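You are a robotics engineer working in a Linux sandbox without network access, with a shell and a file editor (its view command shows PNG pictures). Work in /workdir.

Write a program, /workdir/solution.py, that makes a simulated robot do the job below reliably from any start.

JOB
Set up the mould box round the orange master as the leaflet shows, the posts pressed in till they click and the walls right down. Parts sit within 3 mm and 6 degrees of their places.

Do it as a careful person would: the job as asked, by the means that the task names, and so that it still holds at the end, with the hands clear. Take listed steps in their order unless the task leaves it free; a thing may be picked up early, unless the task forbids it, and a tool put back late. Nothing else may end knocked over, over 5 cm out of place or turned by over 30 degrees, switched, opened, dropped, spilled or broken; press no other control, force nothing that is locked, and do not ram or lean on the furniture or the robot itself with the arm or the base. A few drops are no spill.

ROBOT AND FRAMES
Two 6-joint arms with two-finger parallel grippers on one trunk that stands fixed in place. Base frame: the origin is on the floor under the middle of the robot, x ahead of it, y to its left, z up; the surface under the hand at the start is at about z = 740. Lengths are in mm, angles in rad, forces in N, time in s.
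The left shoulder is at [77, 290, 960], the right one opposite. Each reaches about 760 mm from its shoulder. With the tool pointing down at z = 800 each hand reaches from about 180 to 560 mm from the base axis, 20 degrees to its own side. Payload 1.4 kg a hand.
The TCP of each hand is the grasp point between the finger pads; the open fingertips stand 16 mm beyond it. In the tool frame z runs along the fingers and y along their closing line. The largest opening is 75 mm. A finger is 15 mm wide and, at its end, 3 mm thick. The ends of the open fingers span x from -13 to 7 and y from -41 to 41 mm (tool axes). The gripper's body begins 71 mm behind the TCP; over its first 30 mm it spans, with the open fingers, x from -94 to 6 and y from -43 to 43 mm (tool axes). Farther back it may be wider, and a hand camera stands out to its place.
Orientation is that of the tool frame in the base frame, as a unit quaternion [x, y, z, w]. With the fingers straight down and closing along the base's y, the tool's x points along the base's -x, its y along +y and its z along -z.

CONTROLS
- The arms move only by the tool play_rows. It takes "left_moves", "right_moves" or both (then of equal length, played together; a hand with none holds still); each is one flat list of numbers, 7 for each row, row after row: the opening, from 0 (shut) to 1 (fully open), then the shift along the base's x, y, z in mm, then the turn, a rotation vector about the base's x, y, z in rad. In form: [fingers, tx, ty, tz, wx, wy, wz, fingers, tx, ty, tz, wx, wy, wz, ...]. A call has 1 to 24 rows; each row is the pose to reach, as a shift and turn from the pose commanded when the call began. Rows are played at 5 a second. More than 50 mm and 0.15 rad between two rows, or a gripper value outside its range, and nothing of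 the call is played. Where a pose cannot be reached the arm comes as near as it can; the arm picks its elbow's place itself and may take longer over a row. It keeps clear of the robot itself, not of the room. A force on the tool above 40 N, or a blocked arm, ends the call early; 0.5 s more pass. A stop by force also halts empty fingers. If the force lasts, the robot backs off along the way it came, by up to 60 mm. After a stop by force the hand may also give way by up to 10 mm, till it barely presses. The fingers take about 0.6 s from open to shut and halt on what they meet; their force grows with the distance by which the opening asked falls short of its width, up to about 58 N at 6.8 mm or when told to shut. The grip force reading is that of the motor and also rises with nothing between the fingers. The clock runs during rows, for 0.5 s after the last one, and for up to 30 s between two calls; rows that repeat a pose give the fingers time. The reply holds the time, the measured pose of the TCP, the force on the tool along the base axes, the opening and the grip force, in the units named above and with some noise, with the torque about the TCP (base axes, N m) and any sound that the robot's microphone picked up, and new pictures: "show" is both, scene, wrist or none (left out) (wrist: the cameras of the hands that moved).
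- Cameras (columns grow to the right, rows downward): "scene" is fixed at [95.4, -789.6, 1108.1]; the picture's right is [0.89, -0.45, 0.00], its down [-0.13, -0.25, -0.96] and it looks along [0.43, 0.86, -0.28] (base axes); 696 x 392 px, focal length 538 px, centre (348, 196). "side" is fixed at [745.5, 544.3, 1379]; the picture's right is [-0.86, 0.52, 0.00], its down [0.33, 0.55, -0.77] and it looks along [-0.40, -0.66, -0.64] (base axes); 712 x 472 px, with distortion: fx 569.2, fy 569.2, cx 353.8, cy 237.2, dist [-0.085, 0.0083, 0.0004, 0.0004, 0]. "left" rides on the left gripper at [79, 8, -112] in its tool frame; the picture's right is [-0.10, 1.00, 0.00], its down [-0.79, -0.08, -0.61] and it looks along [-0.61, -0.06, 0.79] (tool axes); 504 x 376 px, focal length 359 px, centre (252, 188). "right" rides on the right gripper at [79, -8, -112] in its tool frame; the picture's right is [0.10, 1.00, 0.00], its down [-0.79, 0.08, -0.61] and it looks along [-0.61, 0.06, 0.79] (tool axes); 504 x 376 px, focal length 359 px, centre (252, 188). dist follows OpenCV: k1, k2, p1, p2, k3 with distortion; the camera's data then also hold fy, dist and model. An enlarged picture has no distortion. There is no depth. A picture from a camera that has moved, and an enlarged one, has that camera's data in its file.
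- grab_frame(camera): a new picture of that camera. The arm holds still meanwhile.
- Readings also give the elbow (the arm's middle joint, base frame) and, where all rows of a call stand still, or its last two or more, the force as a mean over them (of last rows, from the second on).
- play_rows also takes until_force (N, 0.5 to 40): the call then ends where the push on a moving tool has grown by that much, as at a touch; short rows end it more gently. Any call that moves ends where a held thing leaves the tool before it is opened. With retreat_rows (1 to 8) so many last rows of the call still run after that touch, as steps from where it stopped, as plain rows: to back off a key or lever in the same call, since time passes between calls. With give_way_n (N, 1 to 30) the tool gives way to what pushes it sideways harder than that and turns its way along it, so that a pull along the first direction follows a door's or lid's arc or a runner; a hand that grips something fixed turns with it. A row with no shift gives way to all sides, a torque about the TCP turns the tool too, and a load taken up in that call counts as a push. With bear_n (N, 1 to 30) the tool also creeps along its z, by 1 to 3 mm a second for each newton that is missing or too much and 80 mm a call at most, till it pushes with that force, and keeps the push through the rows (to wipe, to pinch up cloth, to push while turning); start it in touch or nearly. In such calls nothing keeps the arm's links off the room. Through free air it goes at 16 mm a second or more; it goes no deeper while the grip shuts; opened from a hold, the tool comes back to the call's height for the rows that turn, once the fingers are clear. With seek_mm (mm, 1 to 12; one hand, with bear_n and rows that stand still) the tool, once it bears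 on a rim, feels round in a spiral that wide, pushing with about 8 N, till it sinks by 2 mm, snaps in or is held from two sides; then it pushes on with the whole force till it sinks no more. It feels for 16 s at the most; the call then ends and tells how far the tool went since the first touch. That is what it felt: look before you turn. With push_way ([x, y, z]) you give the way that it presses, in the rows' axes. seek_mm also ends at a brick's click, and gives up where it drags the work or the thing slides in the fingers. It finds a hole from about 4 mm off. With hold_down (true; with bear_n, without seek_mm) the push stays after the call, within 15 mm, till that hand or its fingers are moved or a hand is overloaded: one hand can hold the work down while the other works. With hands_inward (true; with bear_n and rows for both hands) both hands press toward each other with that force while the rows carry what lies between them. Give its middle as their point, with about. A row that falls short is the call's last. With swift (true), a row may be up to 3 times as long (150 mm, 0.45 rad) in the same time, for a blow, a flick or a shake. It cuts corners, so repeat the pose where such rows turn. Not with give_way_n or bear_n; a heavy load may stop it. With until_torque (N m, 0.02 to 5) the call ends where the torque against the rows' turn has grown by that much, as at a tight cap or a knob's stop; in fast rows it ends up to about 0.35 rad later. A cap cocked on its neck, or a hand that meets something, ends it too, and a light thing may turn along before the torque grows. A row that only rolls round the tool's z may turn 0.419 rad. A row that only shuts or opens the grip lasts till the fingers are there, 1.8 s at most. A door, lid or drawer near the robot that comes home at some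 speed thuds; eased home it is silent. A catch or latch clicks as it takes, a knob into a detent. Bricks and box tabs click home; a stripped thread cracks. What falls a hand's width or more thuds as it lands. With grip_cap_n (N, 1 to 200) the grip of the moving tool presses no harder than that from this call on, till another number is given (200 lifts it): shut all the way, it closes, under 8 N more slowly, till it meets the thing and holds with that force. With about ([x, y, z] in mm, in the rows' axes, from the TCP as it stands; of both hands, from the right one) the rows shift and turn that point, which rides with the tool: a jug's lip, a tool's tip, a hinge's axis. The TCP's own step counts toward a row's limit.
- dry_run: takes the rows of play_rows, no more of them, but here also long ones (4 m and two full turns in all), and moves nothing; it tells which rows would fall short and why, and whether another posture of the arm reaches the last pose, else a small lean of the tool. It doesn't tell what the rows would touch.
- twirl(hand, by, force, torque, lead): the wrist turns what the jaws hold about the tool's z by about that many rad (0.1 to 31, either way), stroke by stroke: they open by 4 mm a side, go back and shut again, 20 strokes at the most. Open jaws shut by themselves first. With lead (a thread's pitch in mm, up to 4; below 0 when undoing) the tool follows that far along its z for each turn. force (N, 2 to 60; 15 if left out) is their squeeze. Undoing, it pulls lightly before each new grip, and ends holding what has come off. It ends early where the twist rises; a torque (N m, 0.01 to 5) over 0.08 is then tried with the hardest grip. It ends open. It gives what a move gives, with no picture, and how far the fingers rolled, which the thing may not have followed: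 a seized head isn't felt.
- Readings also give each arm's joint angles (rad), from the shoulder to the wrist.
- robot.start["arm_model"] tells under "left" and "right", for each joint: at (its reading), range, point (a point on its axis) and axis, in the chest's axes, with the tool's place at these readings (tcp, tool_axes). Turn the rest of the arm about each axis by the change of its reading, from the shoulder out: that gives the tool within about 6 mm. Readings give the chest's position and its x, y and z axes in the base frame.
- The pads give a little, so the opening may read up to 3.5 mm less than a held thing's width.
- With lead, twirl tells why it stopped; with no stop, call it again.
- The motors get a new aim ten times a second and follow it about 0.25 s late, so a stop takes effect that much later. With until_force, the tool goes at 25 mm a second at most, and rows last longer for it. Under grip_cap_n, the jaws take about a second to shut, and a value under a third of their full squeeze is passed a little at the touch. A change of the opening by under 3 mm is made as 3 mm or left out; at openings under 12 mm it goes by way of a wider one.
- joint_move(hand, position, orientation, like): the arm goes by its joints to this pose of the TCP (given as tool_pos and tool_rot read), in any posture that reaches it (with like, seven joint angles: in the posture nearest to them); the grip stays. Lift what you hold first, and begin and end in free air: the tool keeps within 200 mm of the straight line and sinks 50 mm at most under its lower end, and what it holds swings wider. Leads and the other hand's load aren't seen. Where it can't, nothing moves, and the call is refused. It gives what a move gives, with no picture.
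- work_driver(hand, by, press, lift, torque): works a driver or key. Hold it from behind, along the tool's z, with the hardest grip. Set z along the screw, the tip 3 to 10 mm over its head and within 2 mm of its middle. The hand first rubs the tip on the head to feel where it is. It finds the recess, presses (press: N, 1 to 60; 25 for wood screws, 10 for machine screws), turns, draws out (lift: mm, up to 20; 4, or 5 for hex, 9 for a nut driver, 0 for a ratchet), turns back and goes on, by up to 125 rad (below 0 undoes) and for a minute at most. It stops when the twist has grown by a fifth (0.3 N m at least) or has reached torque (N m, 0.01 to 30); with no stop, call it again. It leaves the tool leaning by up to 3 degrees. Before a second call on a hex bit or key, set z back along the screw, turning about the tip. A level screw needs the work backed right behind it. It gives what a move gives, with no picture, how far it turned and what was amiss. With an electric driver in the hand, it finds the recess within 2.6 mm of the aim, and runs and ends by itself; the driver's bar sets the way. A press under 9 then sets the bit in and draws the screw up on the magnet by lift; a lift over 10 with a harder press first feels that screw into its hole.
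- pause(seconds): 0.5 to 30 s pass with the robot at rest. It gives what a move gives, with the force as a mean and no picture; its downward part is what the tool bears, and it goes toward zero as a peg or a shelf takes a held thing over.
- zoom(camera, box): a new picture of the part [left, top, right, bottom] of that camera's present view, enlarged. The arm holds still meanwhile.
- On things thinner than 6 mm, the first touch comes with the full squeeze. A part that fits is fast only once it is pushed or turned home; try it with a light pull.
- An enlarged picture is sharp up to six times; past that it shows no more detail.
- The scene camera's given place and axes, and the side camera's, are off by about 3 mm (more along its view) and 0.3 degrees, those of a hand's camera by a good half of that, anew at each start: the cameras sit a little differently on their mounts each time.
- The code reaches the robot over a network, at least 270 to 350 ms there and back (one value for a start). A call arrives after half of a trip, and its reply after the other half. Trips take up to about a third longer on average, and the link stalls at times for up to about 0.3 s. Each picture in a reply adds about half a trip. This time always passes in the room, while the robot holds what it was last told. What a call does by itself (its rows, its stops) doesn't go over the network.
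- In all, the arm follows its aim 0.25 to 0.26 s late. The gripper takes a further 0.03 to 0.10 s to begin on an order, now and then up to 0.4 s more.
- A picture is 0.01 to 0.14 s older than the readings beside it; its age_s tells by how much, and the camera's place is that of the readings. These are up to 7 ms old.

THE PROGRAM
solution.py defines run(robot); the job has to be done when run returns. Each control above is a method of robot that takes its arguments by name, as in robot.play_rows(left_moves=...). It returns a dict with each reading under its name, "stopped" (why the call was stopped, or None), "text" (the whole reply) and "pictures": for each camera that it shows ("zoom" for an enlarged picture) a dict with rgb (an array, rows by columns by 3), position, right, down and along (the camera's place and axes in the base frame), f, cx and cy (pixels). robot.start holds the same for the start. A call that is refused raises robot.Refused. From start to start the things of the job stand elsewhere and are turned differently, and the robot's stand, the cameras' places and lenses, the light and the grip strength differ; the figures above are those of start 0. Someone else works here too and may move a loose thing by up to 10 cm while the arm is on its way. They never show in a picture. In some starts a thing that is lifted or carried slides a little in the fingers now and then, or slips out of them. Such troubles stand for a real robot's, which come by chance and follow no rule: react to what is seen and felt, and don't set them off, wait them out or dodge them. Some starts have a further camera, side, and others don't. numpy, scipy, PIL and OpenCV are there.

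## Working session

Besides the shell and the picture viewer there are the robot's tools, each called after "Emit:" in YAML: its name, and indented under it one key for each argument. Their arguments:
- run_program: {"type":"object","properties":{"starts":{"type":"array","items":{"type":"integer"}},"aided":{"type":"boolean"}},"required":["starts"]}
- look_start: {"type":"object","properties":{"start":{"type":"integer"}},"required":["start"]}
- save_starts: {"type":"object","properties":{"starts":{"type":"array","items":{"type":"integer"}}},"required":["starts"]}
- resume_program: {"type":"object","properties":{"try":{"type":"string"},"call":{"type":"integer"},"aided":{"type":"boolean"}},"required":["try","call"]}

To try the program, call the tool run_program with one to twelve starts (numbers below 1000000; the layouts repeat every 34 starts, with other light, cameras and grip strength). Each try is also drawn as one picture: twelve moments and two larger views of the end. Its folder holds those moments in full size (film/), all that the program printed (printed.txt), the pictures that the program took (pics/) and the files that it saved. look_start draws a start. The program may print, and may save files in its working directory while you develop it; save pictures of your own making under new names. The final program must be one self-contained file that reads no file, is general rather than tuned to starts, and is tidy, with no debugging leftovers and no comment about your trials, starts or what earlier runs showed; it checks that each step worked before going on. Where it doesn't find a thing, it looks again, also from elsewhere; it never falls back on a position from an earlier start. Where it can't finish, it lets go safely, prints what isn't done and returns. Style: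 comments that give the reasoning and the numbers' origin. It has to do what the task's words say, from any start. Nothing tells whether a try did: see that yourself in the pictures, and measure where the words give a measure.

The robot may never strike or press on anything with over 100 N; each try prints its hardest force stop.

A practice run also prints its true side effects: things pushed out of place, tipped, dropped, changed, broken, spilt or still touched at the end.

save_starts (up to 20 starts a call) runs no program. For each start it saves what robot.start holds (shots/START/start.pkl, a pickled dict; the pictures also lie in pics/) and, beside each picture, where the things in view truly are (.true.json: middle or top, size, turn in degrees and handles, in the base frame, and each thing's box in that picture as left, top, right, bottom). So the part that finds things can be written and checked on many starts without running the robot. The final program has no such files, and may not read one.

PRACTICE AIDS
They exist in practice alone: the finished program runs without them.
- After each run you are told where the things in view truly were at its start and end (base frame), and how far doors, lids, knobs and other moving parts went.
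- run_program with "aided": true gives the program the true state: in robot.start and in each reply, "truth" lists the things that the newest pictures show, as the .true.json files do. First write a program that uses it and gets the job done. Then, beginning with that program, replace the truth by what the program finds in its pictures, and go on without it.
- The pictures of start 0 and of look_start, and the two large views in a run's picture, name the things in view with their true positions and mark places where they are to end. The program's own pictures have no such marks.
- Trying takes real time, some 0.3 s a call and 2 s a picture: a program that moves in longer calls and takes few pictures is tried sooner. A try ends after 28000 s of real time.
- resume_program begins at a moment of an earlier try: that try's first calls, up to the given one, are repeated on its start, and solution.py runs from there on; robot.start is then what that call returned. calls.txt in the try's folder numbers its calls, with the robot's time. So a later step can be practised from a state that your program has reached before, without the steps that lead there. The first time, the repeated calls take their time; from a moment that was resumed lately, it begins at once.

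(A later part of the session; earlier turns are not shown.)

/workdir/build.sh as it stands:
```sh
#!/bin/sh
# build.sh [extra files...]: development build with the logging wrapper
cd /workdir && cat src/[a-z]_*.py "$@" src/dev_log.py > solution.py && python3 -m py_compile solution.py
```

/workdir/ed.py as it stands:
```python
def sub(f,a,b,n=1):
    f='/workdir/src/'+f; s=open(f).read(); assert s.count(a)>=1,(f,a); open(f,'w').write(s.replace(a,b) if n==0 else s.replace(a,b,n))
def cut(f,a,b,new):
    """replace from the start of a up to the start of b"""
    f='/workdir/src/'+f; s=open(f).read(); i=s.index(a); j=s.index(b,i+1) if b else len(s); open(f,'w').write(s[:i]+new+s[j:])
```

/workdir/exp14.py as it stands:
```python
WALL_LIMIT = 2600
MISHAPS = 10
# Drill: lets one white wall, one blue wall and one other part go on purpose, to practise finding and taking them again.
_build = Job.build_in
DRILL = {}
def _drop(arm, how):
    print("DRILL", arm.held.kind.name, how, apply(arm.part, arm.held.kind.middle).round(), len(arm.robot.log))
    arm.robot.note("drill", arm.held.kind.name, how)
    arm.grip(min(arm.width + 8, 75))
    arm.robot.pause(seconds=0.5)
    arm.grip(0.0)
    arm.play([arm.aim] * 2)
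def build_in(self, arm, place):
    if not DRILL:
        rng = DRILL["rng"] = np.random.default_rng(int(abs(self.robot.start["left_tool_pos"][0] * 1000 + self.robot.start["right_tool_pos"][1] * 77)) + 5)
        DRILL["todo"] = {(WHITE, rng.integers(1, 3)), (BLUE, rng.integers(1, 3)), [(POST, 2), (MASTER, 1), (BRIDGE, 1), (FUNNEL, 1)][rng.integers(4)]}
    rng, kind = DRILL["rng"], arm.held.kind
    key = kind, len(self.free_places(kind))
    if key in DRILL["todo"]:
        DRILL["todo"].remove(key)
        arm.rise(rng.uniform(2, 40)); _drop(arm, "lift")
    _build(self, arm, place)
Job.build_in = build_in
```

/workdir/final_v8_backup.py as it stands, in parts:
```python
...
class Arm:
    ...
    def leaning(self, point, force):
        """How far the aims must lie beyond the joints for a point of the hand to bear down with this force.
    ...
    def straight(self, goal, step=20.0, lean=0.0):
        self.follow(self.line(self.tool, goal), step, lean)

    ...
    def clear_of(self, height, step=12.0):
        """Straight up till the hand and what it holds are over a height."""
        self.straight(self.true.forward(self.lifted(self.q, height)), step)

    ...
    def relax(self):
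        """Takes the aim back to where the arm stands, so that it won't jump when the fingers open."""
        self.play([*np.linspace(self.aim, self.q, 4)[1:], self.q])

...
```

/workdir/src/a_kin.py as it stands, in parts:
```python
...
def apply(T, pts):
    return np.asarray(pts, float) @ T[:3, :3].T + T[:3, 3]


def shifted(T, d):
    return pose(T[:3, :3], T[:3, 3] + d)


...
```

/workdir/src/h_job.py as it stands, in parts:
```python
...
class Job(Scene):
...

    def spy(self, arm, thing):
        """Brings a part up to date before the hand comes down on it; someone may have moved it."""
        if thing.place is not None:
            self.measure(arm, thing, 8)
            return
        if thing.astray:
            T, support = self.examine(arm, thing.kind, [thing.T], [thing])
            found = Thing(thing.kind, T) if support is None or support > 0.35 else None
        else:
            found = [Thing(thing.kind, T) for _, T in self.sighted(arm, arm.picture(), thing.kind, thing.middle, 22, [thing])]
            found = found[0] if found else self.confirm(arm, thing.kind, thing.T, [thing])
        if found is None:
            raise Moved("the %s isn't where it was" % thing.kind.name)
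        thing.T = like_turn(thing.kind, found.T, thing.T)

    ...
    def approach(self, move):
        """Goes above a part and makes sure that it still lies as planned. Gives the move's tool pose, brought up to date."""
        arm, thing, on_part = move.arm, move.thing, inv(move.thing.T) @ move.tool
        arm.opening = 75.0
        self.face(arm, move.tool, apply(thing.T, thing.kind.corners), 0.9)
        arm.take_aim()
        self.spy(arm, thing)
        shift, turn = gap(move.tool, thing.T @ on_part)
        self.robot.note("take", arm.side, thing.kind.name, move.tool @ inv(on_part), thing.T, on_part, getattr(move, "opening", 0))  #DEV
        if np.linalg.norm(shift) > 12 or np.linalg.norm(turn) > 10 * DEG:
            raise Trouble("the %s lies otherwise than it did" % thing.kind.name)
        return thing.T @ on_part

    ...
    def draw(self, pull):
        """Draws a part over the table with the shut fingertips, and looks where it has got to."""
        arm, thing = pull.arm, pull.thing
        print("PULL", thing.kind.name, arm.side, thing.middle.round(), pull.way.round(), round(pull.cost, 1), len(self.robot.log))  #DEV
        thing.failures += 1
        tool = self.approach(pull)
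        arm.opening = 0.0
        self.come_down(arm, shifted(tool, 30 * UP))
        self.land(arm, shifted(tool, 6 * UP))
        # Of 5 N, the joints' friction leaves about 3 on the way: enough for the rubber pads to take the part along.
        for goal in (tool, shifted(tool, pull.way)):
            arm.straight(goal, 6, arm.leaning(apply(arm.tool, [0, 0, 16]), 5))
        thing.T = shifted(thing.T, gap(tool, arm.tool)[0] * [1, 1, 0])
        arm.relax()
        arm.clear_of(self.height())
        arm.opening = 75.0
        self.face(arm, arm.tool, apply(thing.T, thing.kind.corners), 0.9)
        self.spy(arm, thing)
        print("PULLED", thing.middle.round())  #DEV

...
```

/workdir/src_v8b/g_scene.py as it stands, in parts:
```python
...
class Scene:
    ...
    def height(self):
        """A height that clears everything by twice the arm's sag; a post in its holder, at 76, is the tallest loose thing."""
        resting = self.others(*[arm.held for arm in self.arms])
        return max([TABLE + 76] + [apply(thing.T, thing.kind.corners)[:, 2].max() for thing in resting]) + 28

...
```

Emit:
resume_program:
  try: "026_start187"
  call: 689
  aided: true

```text
start 187: the program ran to its end; ended at 2111 s after 393 calls; force stops 0; side effects: none; picture: runs/038_start187/film.png
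truly, at the start (base frame, mm): mould base plate middle [506.0, 110.0, 752.0], turned 180.0 degrees; fluted master model middle [608.0, 243.0, 756.0], turned 160.0 degrees; long white wall middle [391.0, -45.0, 774.0], turned -110.0 degrees; notched blue wall middle [436.0, -62.0, 774.0], turned -110.0 degrees; long white wall middle [481.0, -79.0, 774.0], turned -110.0 degrees; notched blue wall middle [526.0, -95.0, 774.0], turned -110.0 degrees; yellow bridge bar middle [662.0, 43.0, 749.0], turned 82.0 degrees; red pouring funnel middle [687.0, 462.0, 763.0], turned 97.0 degrees; slotted corner post middle [417.0, 337.0, 750.0], turned 17.0 degrees; slotted corner post middle [385.0, 268.0, 750.0], turned 66.0 degrees; slotted corner post middle [495.0, 389.0, 750.0], turned 87.0 degrees; slotted corner post middle [528.0, 264.0, 783.0], turned -90.0 degrees; post holder middle [502.0, 290.0, 750.0], turned -90.0 degrees; wall holder middle [459.0, -70.0, 750.0], turned -110.0 degrees; funnel holder middle [616.0, 355.0, 752.0], turned -90.0 degrees; small orange stud middle [491.0, -278.0, 760.0], turned -90.0 degrees
truly, at the end (base frame, mm): mould base plate middle [506.0, 110.0, 752.0], turned 180.0 degrees; fluted master model middle [506.0, 110.0, 772.0], turned 160.0 degrees; long white wall middle [507.0, 152.0, 782.0], turned 0.0 degrees; notched blue wall middle [451.0, 111.0, 782.0], turned -90.0 degrees; long white wall middle [505.0, 68.0, 782.0], turned 179.0 degrees; notched blue wall middle [561.0, 110.0, 782.0], turned -90.0 degrees; yellow bridge bar middle [505.0, 110.0, 805.0], turned 0.0 degrees; red pouring funnel middle [506.0, 110.0, 822.0], turned 81.0 degrees; slotted corner post middle [451.0, 153.0, 780.0], turned 90.0 degrees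; slotted corner post middle [561.0, 152.0, 780.0], turned 180.0 degrees; slotted corner post middle [451.0, 69.0, 780.0], turned 180.0 degrees; slotted corner post middle [561.0, 68.0, 780.0], turned -90.0 degrees; small orange stud middle [491.0, -362.0, 760.0], turned -90.0 degrees; large teal stud middle [491.0, -320.0, 760.0], turned -90.0 degrees; large teal stud middle [533.0, -362.0, 760.0], turned -90.0 degrees; small orange stud middle [491.0, -278.0, 760.0], turned -90.0 degrees
bridge [708.0, 55.0, 749.0] 64.0
PULL bridge left [708.  55. 749.] [-45.   0.   0.] 80.0 4
PULLED [681.  59. 748.]
PULL bridge left [681.  59. 749.] [-45.   0.   0.] 76.6 26
TROUBLE Moved the bridge isn't where it was 46
PULL bridge left [682.  60. 749.] [-45.   0.   0.] 76.9 114
TROUBLE Moved the bridge isn't where it was 134
PULL bridge left [683.  60. 749.] [-45.   0.   0.] 77.5 202
TROUBLE Moved the bridge isn't where it was 222
PULL bridge right [683.  60. 749.] [-39. -22.   0.] 78.9 287
PULLED [653.  40. 746.]
[('post', True), ('post', True), ('post', True), ('post', True), ('master', True), ('white wall', True), ('white wall', True), ('blue wall', True), ('blue wall', True), ('bridge', np.True_), ('funnel', np.True_)]
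cpu 77 s, wall 372 s, 393 calls {'play_rows': [206, 185.5], 'grab_frame': [105, 62.7], 'joint_move': [11, 3.2], 'zoom': [71, 44.4]}
```

```bash
cd /workdir; python3 - <<'E'
import pickle,numpy as np
np.set_printoptions(precision=1,suppress=True,linewidth=200)
d=pickle.load(open('runs/038_start187/log.pkl','rb'))
for i,(n,kw,r) in enumerate(d['log'][:50]):
    tr=[(t['centre'],t['yaw']) for t in r.get('truth') or [] if 'bridge' in t['name']]
    if n in('play_rows',) and 'left_moves' in kw:
        rows=kw.get('left_moves')
        print(i, len(rows or [])//7, np.array((rows or [0]*7)[-7:]), np.array(r['left_tool_pos']), np.array(r['left_wrist_force']), np.degrees(np.array(r['left_joint angles'])).round(0), (r['stopped'] or '')[:100])
    elif tr: print(i,n,tr)
for n in d['notes']:
    if n[1]=='take' and n[0]<300: print(n[0],n[2], n[5][:3,3], n[6].round(2)[:3].tolist())
E
grep -n "def hold" -A14 src/c_parts.py; grep -n "def hand_solids" -B2 -A32 src/*.py | cut -d- -f3- | head -70
```

```text
0 start [([708.0, 55.0, 749.0], 64.0)]
1 play_rows [([708.0, 55.0, 749.0], 64.0)]
2 play_rows [([708.0, 55.0, 749.0], 64.0)]
3 grab_frame [([708.0, 55.0, 749.0], 64.0)]
4 play_rows [([708.0, 55.0, 749.0], 64.0)]
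5 joint_move [([708.0, 55.0, 749.0], 64.0)]
6 play_rows [([708.0, 55.0, 749.0], 64.0)]
7 5 [ 1.  0.  0.  0. -0. -0. -0.] [286.3 440.7 959.5] [1.1 1.4 0.5] [-32.   9.   0. 100.  72.  90.  -2.] 
8 joint_move [([708.0, 55.0, 749.0], 64.0)]
9 18 [   1.   313.3 -341.4 -101.7    0.    -0.5   -0.9] [598.3 102.1 861.2] [-4.5  2.1 -0.5] [20. 59.  0. 46. 47. 89. -3.] 
10 joint_move [([708.0, 55.0, 749.0], 64.0)]
11 grab_frame [([708.0, 55.0, 749.0], 64.0)]
12 zoom [([708.0, 55.0, 749.0], 64.0)]
13 zoom [([708.0, 55.0, 749.0], 64.0)]
14 17 [  0.  126.5   8.7 -73.9   0.4  -0.7  -1.1] [728.8 105.7 796.7] [-0.2 -0.5  0.9] [ 15.  73.   0.  49.   7.  72. -75.] 
15 7 [  0.    3.   -3.  -17.3  -0.   -0.    0. ] [730.3 104.3 774.1] [-1.7  1.1  1.5] [ 15.  76.   0.  48.   4.  72. -75.] 
16 3 [ 0.  -1.8  1.5  4.1  0.   0.   0. ] [728.8 105.5 772.1] [-0.8 -0.2 -0.4] [ 15.  76.   0.  48.   4.  72. -75.] 
17 7 [  0.  -34.7   7.8 -71.2   0.    0.2  -0. ] [726.6 106.  762.4] [-3.   1.2  6. ] [ 15.  77.   0.  49.   4.  72. -75.] 
18 24 [  0.  -35.2  -0.6  15.5   0.   -0.    0. ] [694.3 110.1 762.7] [ 4.7 -0.7  3.5] [ 16.  68.   0.  69.  -9.  73. -75.] 
19 7 [ 0.  -7.7  0.1  0.9 -0.  -0.  -0. ] [686.3 110.8 762.1] [ 4.6 -0.6  3.4] [ 16.  66.   0.  73. -12.  73. -75.] 
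20 4 [ 0.  36.  -3.1 46.2 -0.  -0.2 -0. ] [688.3 111.8 763.8] [-0.4  0.9  0.2] [ 16.  66.   0.  73. -12.  74. -75.] 
21 12 [  0.    4.9   0.3 100.3  -0.   -0.    0. ] [688.4 111.9 847.8] [ 0.5 -0.3 -1.8] [ 16.  56.   0.  72.  -1.  74. -75.] 
22 18 [   1.  -112.7  -12.    -8.4   -0.4    0.8    1.1] [580.2 100.3 858.4] [-4.6  1.9 -0.5] [21. 61.  0. 42. 54. 89. -3.] 
23 grab_frame [([683.0, 60.0, 749.0], 73.0)]
24 zoom [([683.0, 60.0, 749.0], 73.0)]
25 zoom [([683.0, 60.0, 749.0], 73.0)]
26 6 [  1.   23.6  -0.7 -24.6  -0.   -0.1   0. ] [603.7  94.6 841.6] [0.5 0.2 1.7] [21. 61.  0. 45. 45. 89. -3.] 
27 joint_move [([683.0, 60.0, 749.0], 73.0)]
28 grab_frame [([683.0, 60.0, 749.0], 73.0)]
29 zoom [([683.0, 60.0, 749.0], 73.0)]
30 zoom [([683.0, 60.0, 749.0], 73.0)]
31 11 [  0.   91.2  21.8 -44.7  -0.2  -0.3  -0.3] [694.2 117.4 794.6] [-2.6  0.8  1.7] [ 13.  73.   0.  43.  19.  72. -18.] 
32 6 [  0.   -1.   -2.  -24.1   0.    0.    0. ] [693.3 117.  769.7] [-1.3  0.   1.3] [ 13.  75.   0.  43.  16.  72. -18.] 
33 3 [ 0.   5.3 -0.5 10.8  0.  -0.   0. ] [695.8 117.3 770.8] [-0.5  0.8  0.1] [ 13.  75.   0.  43.  16.  72. -18.] 
34 7 [  0.  -33.4   7.8 -58.    0.    0.2  -0. ] [694.5 116.6 765.5] [-2.2  0.4  5.8] [ 13.  76.   0.  43.  16.  72. -18.] 
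35 24 [  0.  -31.   -1.   12.6   0.   -0.    0. ] [658.5 121.2 748.5] [2.5 1.1 2.2] [ 13.  67.   0.  64.   4.  73. -18.] 
36 10 [  0.  -13.    0.6   0.4   0.   -0.    0. ] [647.5 122.9 748.5] [ 5.6 -0.6  1.5] [ 14.  64.   0.  70.   1.  73. -18.] 
37 4 [ 0.  27.4 -2.3 21.8 -0.  -0.1  0. ] [647.9 123.3 749.5] [ 1.5 -0.3  0.5] [ 14.  64.   0.  70.   1.  73. -18.] 
38 13 [  0.    2.4  -0.5 115.7  -0.   -0.   -0. ] [646.9 123.6 849.6] [-0.6 -0.1 -1.8] [ 14.  54.   0.  66.  16.  73. -18.] 
39 10 [  1.  -88.7 -20.9 -27.4   0.2   0.4   0.2] [563.9 101.6 847.6] [0.5 0.4 0.6] [21. 54.  0. 57. 45. 89. -3.] 
40 grab_frame [([683.0, 59.0, 749.0], 72.0)]
41 zoom [([683.0, 59.0, 749.0], 72.0)]
42 13 [  1.  -12.7 -56.1  -7.1   0.   -0.1   0.7] [549.8  45.  836.1] [ 0.5 -0.3  1.5] [ 31.  62.   0.  45.  55. 112.  42.] 
43 grab_frame [([683.0, 59.0, 749.0], 72.0)]
44 20 [  1.   48.7 104.1   0.9  -0.1   0.   -1.4] [598.8 148.  840.8] [-0.5 -0.9  1.8] [ 12.  63.   0.  41.  56.  66. -48.] 
45 grab_frame [([683.0, 59.0, 749.0], 72.0)]
46 1 [1. 0. 0. 0. 0. 0. 0.] [598.7 148.1 840.6] [ 0.  -0.2  1.8] [ 12.  63.   0.  41.  56.  66. -48.] 
47 7 [ 1.   0.5 -1.1 23.6  0.  -0.   0. ] [596.9 147.9 852.7] [-3.7  0.8 -0.4] [ 12.  64.   0.  37.  61.  66. -48.] 
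48 play_rows [([683.0, 59.0, 749.0], 72.0)]
49 13 [   1.  -147.7   -7.7   55.     0.3    0.3    0.7] [453.3 140.7 903.7] [ 4.3 -1.1  1. ] [22. 44.  0. 61. 72. 89. -3.] 
13 left [706.6  54.9 738.9] [[0.9, 0.4, -0.15, 52.84], [0.13, -0.58, -0.81, 10.07], [-0.41, 0.71, -0.57, 30.77]]
30 left [681.3  62.7 738.5] [[0.21, 0.94, -0.25, 53.98], [0.61, -0.33, -0.72, 8.54], [-0.77, -0.0, -0.64, 31.61]]
118 left [681.   59.8 738.6] [[0.21, 0.95, -0.25, 53.94], [0.61, -0.33, -0.72, 8.55], [-0.77, -0.0, -0.64, 31.61]]
206 left [680.8  58.5 738.5] [[0.21, 0.95, -0.25, 53.91], [0.61, -0.32, -0.73, 8.56], [-0.77, -0.0, -0.64, 31.61]]
292 right [681.8  59.2 737. ] [[-0.66, -0.3, 0.7, -59.21], [-0.65, 0.69, -0.32, 3.8], [-0.38, -0.66, -0.64, 31.61]]
139:def hold(tip, tilt, lean=0.0, skew=0.0):
140-    """Tool pose in a part's axes: the fingers close along y and end at `tip`.
141-
142-    A tilt (degrees) above 0 lowers the hand's camera; lean and skew set the pads askew on the part.
143-    """
144-    R = rot_z(skew * DEG) @ rot([lean * DEG, 0, 0]) @ rot([0, -tilt * DEG, 0]) @ np.diag([-1.0, 1, -1])
145-    return pose(R, tip - R @ [1, 0, 16])
146-
147-
148-def all_round(R, at, width, beyond, tilts=(*range(-165, -29, 15), *range(75, 181, 15)), cost=3):
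149-    """Holds for a part that has fallen: they close along R's y through the point `at`, which the fingertips pass by `beyond`."""
150-    return [(pose(R, at) @ hold(np.zeros(3), tilt) @ pose(None, [0, 0, beyond]), width, cost) for tilt in tilts]
151-
152-
153-class Kind:
# ---------------------------------------------------------------- the hand (tool axes)

src/c_parts.py:304:def hand_solids(width):
    """Corners of the convex pieces of the hand at this opening: the given sizes, and between them what pictures show."""
    sections = [[(6.5, 2.5, 16), (-4.5, 2.5, 16)], [(6.5, 6, 0), (-20, 4, 0)], [(6.5, 13, -22), (-42, 7, -22)],
                [(6.5, 18, -35), (-60, 10, -35)], [(6.5, 22, -48), (-93, 12, -48)], [(6.5, 23, -72), (-93, 23, -72)]]
    solids = [np.array([[x, sign * (width / 2 + y * outer), z] for x, y, z in a + b for outer in (0, 1)])
              for a, b in zip(sections, sections[1:]) for sign in (-1, 1)]
    solids.append(box_corners((-94, 7), (-43, 43), (-100, -62)))
    solids.append(np.vstack([ring(31, z, 8) for z in (-100, -200)]) + [-44, 0, 0])
    solids.append(box_corners((72, 102), (-22, 22), (-137, -107)))      # the camera, on either hand
    solids.append(box_corners((-15, 72), (-13, 13), (-132, -120)))      # its stalk
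    return solids


@lru_cache(None)
def hand_shape(width, whole=False):
    """The part of a hand that lies before its own camera, or the whole."""
    shape = Shape()
    for corners in hand_solids(width)[:None if whole else 11]:
        shape.solid(corners)
    return shape


@lru_cache(None)
def hand_points(width):
    """Points on the hand's edges and across its faces, and the room that each should keep."""
    points = []
    for corners in hand_solids(width):
        step = 4 if corners[:, 2].max() > -30 else 9
        for face in ConvexHull(corners).simplices:
            for a, b in zip(corners[face], corners[np.roll(face, 1)]):
                points.append(np.linspace(a, b, 2 + int(np.linalg.norm(b - a) / step)))
    points = np.unique(np.vstack(points).round(1), axis=0)
    # Errors of the tool's angle count the more the farther a point is from the fingertips.
```

View /workdir/runs/038_start187/film.png

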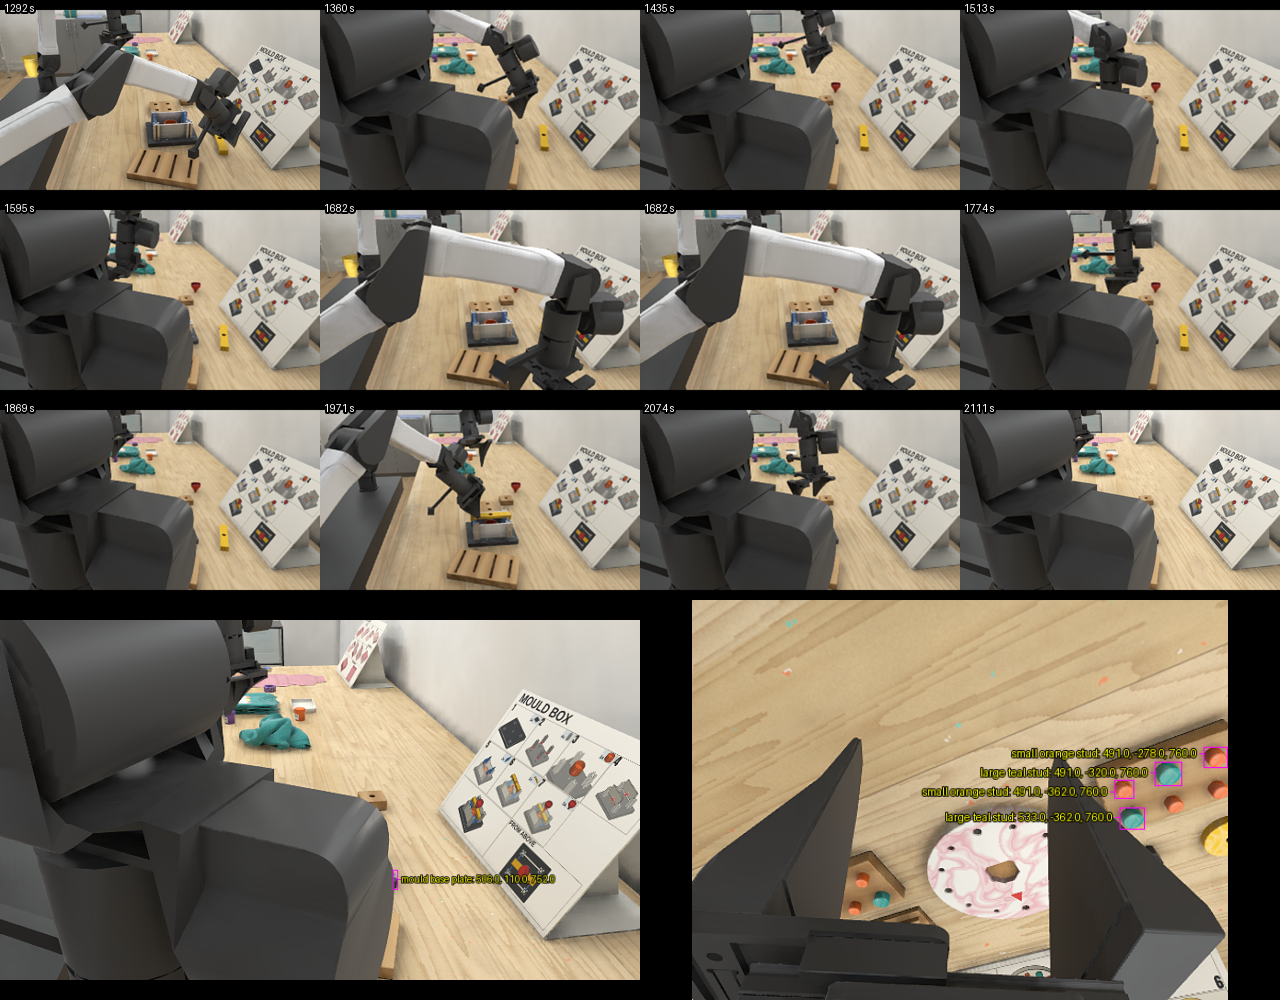

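```bash
cd /workdir; python3 - <<'E'
from ed import *
sub('h_job.py','''    def spy(self, arm, thing):
        """Brings a part up to date before the hand comes down on it; someone may have moved it."""''','''    def spy(self, arm, thing, reach=22):
        """Brings a part up to date before the hand comes down on it; someone may have moved it."""''')
sub('h_job.py',"thing.kind, thing.middle, 22, [thing])]","thing.kind, thing.middle, reach, [thing])]")
cut('h_job.py',"        # Of 5 N, the joints'","        arm.relax()\n        arm.clear_of(self.height())\n        arm.opening = 75.0",'''        # Of 6 N, the joints' friction leaves about 4 on the way: mostly enough for the rubber pads to take the part along.
        for goal in (tool, shifted(tool, pull.way)):
            arm.straight(goal, 6, arm.leaning(apply(arm.tool, [0, 0, 16]), 6))
        # They may also have slid over it; so it is sought round the middle of the way, and a next pull is made otherwise.
        thing.T = shifted(thing.T, pull.way / 2)
        arm.shunned += [tool] * 3
''')
sub('h_job.py','''        self.spy(arm, thing)
        print("PULLED"''','''        self.spy(arm, thing, 35)
        print("PULLED"''')
E
grep -n "def sighted" -A32 src/g_scene.py; ./build.sh exp_s187.py exp16.py
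```

```text
277:    def sighted(self, arm, view, kind, centre, radius, but=()):
278-        """What the arm's present view shows of a kind, besides the known things, as (merit, pose), best first."""
279-        found = []
280-        for score, T in search(view, kind, centre, radius, 2.8):
281-            reach = min(np.linalg.norm(apply(T, kind.middle) - other.true.origin) for other in self.arms)
282-            if score > 0.4 and reach < 760 and not self.taken(kind, T, but) and len(found) <= COUNTS.get(kind, 0):
283-                T, support = self.examine(arm, kind, [T, *end_for_end(kind, T)[::2]] if T[2, 2] < 0.5 else [T], but)
284-                self.robot.note("cand", arm.side, kind.name, score, support or 0, T)  #DEV
285-                if support and support > 0.4:
286-                    found.append((score * support, levelled(kind, T)))
287-        return sorted(found, key=lambda entry: -entry[0])
288-
289-    def confirm(self, arm, kind, T, but=()):
290-        """Looks from another side, where a picture or a shadow no longer fits. Gives the thing, or None."""
291-        middle = apply(T, kind.middle)
292-        for turn in (40, -40, 0):
293-            if self.turn_to(arm, middle, 240, turn, 25):
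294-                for merit, again in self.sighted(arm, arm.picture(), kind, middle, 16, but)[:1]:
295-                    self.robot.note("confirm", kind.name, merit, np.linalg.norm(apply(again, kind.middle) - middle), again)  #DEV
296-                    if merit > 0.28 and np.linalg.norm(apply(again, kind.middle) - middle) < 10:
297-                        return Thing(kind, again, merit)
298-                if turn < 0:
299-                    break
300-        return None
301-
302-    def survey(self, looks, kinds, holders):
303-        """Looks at places for parts of these kinds; notes what looks like holders, and where bare wood shows."""
304-        for x, y, turn in looks:
305-            arm = self.arms[0] if y > 20 else self.arms[1]
306-            if self.turn_to(arm, [x, y, TABLE], 340, turn, 5):
307-                view, centre = arm.picture(), np.array([x, y])
308-                pixels = view.project(FLOOR)
309-                wooden = (np.abs(sample(view.tints(), pixels)) < [0.08, 0.15, 0.6]).all(1)      # grain and shadows vary so much
```

Emit:
resume_program:
  try: "026_start187"
  call: 689
  aided: true

```text
start 187: the program ran to its end; ended at 1616 s after 150 calls; force stops 0; side effects: none; picture: runs/039_start187/film.png
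truly, at the start (base frame, mm): mould base plate middle [506.0, 110.0, 752.0], turned 180.0 degrees; fluted master model middle [608.0, 243.0, 756.0], turned 160.0 degrees; long white wall middle [391.0, -45.0, 774.0], turned -110.0 degrees; notched blue wall middle [436.0, -62.0, 774.0], turned -110.0 degrees; long white wall middle [481.0, -79.0, 774.0], turned -110.0 degrees; notched blue wall middle [526.0, -95.0, 774.0], turned -110.0 degrees; yellow bridge bar middle [662.0, 43.0, 749.0], turned 82.0 degrees; red pouring funnel middle [687.0, 462.0, 763.0], turned 97.0 degrees; slotted corner post middle [417.0, 337.0, 750.0], turned 17.0 degrees; slotted corner post middle [385.0, 268.0, 750.0], turned 66.0 degrees; slotted corner post middle [495.0, 389.0, 750.0], turned 87.0 degrees; slotted corner post middle [528.0, 264.0, 783.0], turned -90.0 degrees; post holder middle [502.0, 290.0, 750.0], turned -90.0 degrees; wall holder middle [459.0, -70.0, 750.0], turned -110.0 degrees; funnel holder middle [616.0, 355.0, 752.0], turned -90.0 degrees; small orange stud middle [491.0, -278.0, 760.0], turned -90.0 degrees
truly, at the end (base frame, mm): mould base plate middle [506.0, 110.0, 752.0], turned 180.0 degrees; fluted master model middle [506.0, 110.0, 772.0], turned 160.0 degrees; long white wall middle [507.0, 152.0, 782.0], turned 0.0 degrees; notched blue wall middle [451.0, 111.0, 782.0], turned -90.0 degrees; long white wall middle [505.0, 68.0, 782.0], turned 179.0 degrees; notched blue wall middle [561.0, 110.0, 782.0], turned -90.0 degrees; yellow bridge bar middle [505.0, 111.0, 805.0], turned -1.0 degrees; red pouring funnel middle [505.0, 111.0, 822.0], turned 70.0 degrees; slotted corner post middle [451.0, 153.0, 780.0], turned 90.0 degrees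; slotted corner post middle [561.0, 152.0, 780.0], turned 180.0 degrees; slotted corner post middle [451.0, 69.0, 780.0], turned 180.0 degrees; slotted corner post middle [561.0, 68.0, 780.0], turned -90.0 degrees; small orange stud middle [491.0, -362.0, 760.0], turned -90.0 degrees; large teal stud middle [491.0, -320.0, 760.0], turned -90.0 degrees; large teal stud middle [533.0, -362.0, 760.0], turned -90.0 degrees; small orange stud middle [491.0, -278.0, 760.0], turned -90.0 degrees
bridge [708.0, 55.0, 749.0] 64.0
PULL bridge left [708.  55. 749.] [-45.   0.   0.] 80.0 4
PULLED [680.  59. 747.]
PULL bridge left [680.  59. 749.] [-45.   0.   0.] 76.2 25
PULLED [681.  59. 748.]
PULL bridge right [681.  59. 749.] [-39. -22.   0.] 78.7 41
PULLED [652.  40. 745.]
[('funnel', np.True_), ('post', True), ('post', True), ('post', True), ('post', True), ('master', True), ('white wall', True), ('white wall', True), ('blue wall', True), ('blue wall', True), ('bridge', np.True_)]
cpu 30 s, wall 138 s, 150 calls {'play_rows': [84, 74.5], 'grab_frame': [27, 14.0], 'joint_move': [9, 2.6], 'zoom': [30, 16.2]}
```

```bash
cd /workdir; cp -r src src_v9; grep -l DRILL runs/*/printed.txt | xargs grep -L "is set up" ; echo; grep -l DRILL runs/*/printed.txt | wc -l; for f in $(grep -l DRILL runs/02[2-4]*/printed.txt | xargs grep -L "is set up"); do echo $f; cut -c1-150 $f | head -24; done
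```

```text
runs/019_start64/printed.txt
runs/019_start77/printed.txt
runs/019_start81/printed.txt
runs/019_start89/printed.txt
runs/020_start66/printed.txt
runs/020_start81/printed.txt
runs/020_start85/printed.txt
runs/020_start89/printed.txt
runs/023_start149/printed.txt
runs/023_start150/printed.txt
runs/023_start156/printed.txt
runs/023_start158/printed.txt
runs/024_start156/printed.txt
runs/024_start169/printed.txt

48
runs/023_start149/printed.txt
cal 14 1.1 [array([ 0.3,  0.2, -0.7,  1.5, -0.3,  2.2]), array([ 0.1,  0. , -0.6, -1.4,  0. , -3.8])]
TROUBLE Trouble the post isn't under the hand 302
TROUBLE Moved the post isn't where it was 312
DRILL white wall lift [ 561. -267.  805.] 496
TROUBLE Moved the white wall slipped out 499
DRILL white wall lift [ 468. -234.  793.] 559
DRILL blue wall lift [ 603. -283.  812.] 598
TROUBLE Moved the blue wall slipped out 601
TROUBLE Moved no way was found to move a blue wall 647
TROUBLE Moved no way was found to move a blue wall 662
TROUBLE Moved no way was found to move a blue wall 675
TROUBLE Moved no way was found to move a blue wall 688
TROUBLE Moved no way was found to move a blue wall 701
TROUBLE Moved no way was found to move a blue wall 714
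TROUBLE Moved no way was found to move a blue wall 727
TROUBLE Moved no way was found to move a blue wall 740
TROUBLE Moved no way was found to move a blue wall 753
TROUBLE Moved no way was found to move a blue wall 766
TROUBLE Moved no way was found to move a blue wall 779
TROUBLE Moved no way was found to move a blue wall 792
TROUBLE Moved no way was found to move a blue wall 805
Stopped: no way was found to move a blue wall.
Not built in: 1 x blue wall, 1 x bridge, 1 x funnel.
cpu 380 s, wall 1983 s, 809 calls {'play_rows': [422, 492.3], 'joint_move': [27, 10.8], 'grab_frame': [186, 101.6], 'zoom': [171, 108.5], 'pause': [3,
runs/023_start150/printed.txt
cal 14 1.4 [array([-0.6,  0.1, -0.6,  2. , -2.1,  2.7]), array([ 0.3,  0.5, -0.5, -0.5,  1.4, -5.9])]
DRILL white wall way [ 355. -119.  867.] 535
TROUBLE Moved the white wall slipped out 538
TROUBLE Trouble the right hand has met something 558
TROUBLE Moved no way was found to move a white wall 598
TROUBLE Moved no way was found to move a white wall 613
TROUBLE Moved no way was found to move a white wall 625
TROUBLE Moved no way was found to move a white wall 637
DRILL white wall lift [371. -49. 943.] 679
TROUBLE Moved the white wall slipped out 682
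DRILL blue wall lift [ 386. -154.  824.] 778
TROUBLE Moved the blue wall slipped out 781
TROUBLE Trouble the blue wall has slid in the fingers 810
TROUBLE Trouble the blue wall has slid in the fingers 820
DRILL blue wall lift [ 472. -190.  795.] 913
TROUBLE Moved the blue wall slipped out 916
TROUBLE Trouble the bridge didn't go in 1046
TROUBLE Trouble the bridge didn't go in 1124
TROUBLE Trouble the bridge didn't go in 1223
TROUBLE Trouble the bridge didn't go in 1291
TROUBLE Trouble the bridge didn't go in 1394
TROUBLE Trouble the bridge didn't go in 1461
Stopped: the bridge didn't go in.
Not built in: 1 x bridge, 1 x funnel.
runs/023_start156/printed.txt
cal 14 1.1 [array([ 0.5, -0. , -0.1,  0.8,  1.4, -2.5]), array([ 0.3,  0.2, -1.3, -3.5, -1.1, -1.8])]
DRILL white wall lift [ 557. -218.  785.] 493
DRILL white wall lift [ 459. -222.  822.] 538
TROUBLE Moved the white wall slipped out 541
TROUBLE Trouble the white wall wasn't gripped 562
TROUBLE Moved the white wall wasn't gripped 572
TROUBLE Moved the white wall isn't where it was 585
TROUBLE Trouble the white wall wasn't gripped 608
TROUBLE Moved the white wall isn't where it was 616
TROUBLE Moved no way was found to move a white wall 624
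TROUBLE Trouble the white wall isn't under the hand 640
TROUBLE Moved the white wall isn't under the hand 648
TROUBLE Moved no way was found to move a white wall 663
TROUBLE Moved the white wall isn't where it was 679
TROUBLE Moved the white wall isn't where it was 694
WATCHDOG
  File "<frozen runpy>", line 203, in _run_module_as_main
  File "<frozen runpy>", line 88, in _run_code
  File "solution.py", line 2653, in run
    _run(L)
  File "solution.py", line 2572, in run
    job.work()
runs/023_start158/printed.txt
cal 14 1.5 [array([ 0.2,  0.1, -0.1,  0.8,  0.5,  3.4]), array([-0.6,  0.7, -0.3,  1. , -1.4, -0.3])]
DRILL white wall lift [ 464. -158.  806.] 449
TROUBLE Moved the white wall slipped out 452
DRILL white wall way [544. -71. 869.] 529
TROUBLE Moved the white wall slipped out 532
DRILL blue wall way [476. -96. 870.] 598
TROUBLE Moved the blue wall slipped out 601
TROUBLE Trouble the blue wall wasn't gripped 660
TROUBLE Moved no way was found to move a blue wall 663
TROUBLE Moved no way was found to move a blue wall 676
TROUBLE Moved no way was found to move a blue wall 688
TROUBLE Moved no way was found to move a blue wall 701
TROUBLE Moved no way was found to move a blue wall 713
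TROUBLE Moved no way was found to move a blue wall 726
TROUBLE Moved no way was found to move a blue wall 738
TROUBLE Moved no way was found to move a blue wall 751
TROUBLE Moved no way was found to move a blue wall 764
TROUBLE Moved no way was found to move a blue wall 777
TROUBLE Moved no way was found to move a blue wall 790
TROUBLE Moved no way was found to move a blue wall 803
TROUBLE Moved no way was found to move a blue wall 816
Stopped: no way was found to move a blue wall.
Not built in: 1 x blue wall, 1 x bridge, 1 x funnel.
cpu 496 s, wall 2153 s, 820 calls {'play_rows': [430, 521.0], 'joint_move': [25, 10.2], 'grab_frame': [182, 101.3], 'zoom': [180, 116.0], 'pause': [3,
runs/024_start156/printed.txt
cal 14 1.0 [array([ 0.4,  0. , -0.1,  0.8,  1.4, -2.5]), array([ 0.3,  0.1, -1.1, -3.7, -1.1, -1.9])]
DRILL post lift [335. 187. 786.] 338
TROUBLE Moved the post slipped out 341
TROUBLE Moved the post slipped out 445
DRILL white wall lift [ 458. -223.  821.] 622
TROUBLE Moved the white wall slipped out 625
DRILL blue wall lift [ 599. -212.  813.] 740
TROUBLE Moved the blue wall slipped out 743
TROUBLE Moved no way was found to move a blue wall 756
TROUBLE Moved no way was found to move a blue wall 768
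TROUBLE Moved no way was found to move a blue wall 781
TROUBLE Moved no way was found to move a blue wall 794
TROUBLE Moved no way was found to move a blue wall 807
TROUBLE Moved no way was found to move a blue wall 819
TROUBLE Moved no way was found to move a blue wall 832
Stopped: no way was found to move a blue wall.
Not built in: 1 x blue wall, 1 x bridge, 1 x funnel.
cpu 262 s, wall 1462 s, 835 calls {'play_rows': [417, 423.1], 'joint_move': [28, 10.7], 'grab_frame': [175, 91.8], 'zoom': [212, 110.9], 'pause': [3, 
runs/024_start169/printed.txt
cal 14 1.7 [array([ 0. , -0.2, -0.3, -2.6,  2. , -1.2]), array([-0. ,  0.3,  0.1,  1.1,  1.1, -2.7])]
TROUBLE Moved the post slipped out 351
TROUBLE Moved the post slipped out 379
DRILL white wall lift [ 503. -194.  820.] 623
TROUBLE Moved the white wall slipped out 626
TROUBLE Moved no way was found to move a white wall 639
TROUBLE Moved no way was found to move a white wall 651
TROUBLE Moved no way was found to move a white wall 664
TROUBLE Moved no way was found to move a white wall 676
TROUBLE Moved no way was found to move a white wall 689
TROUBLE Moved no way was found to move a white wall 701
TROUBLE Trouble the white wall wasn't gripped 726
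TROUBLE Moved the white wall wasn't gripped 742
Stopped: the white wall wasn't gripped.
Not built in: 1 x white wall, 2 x blue wall, 1 x bridge, 1 x funnel.
cpu 506 s, wall 1693 s, 746 calls {'play_rows': [375, 410.0], 'joint_move': [27, 9.3], 'grab_frame': [152, 76.7], 'zoom': [191, 103.4], 'pause': [1, 0
```

```bash
cd /workdir; ./build.sh exp14.py
```

```text
(no output)
```

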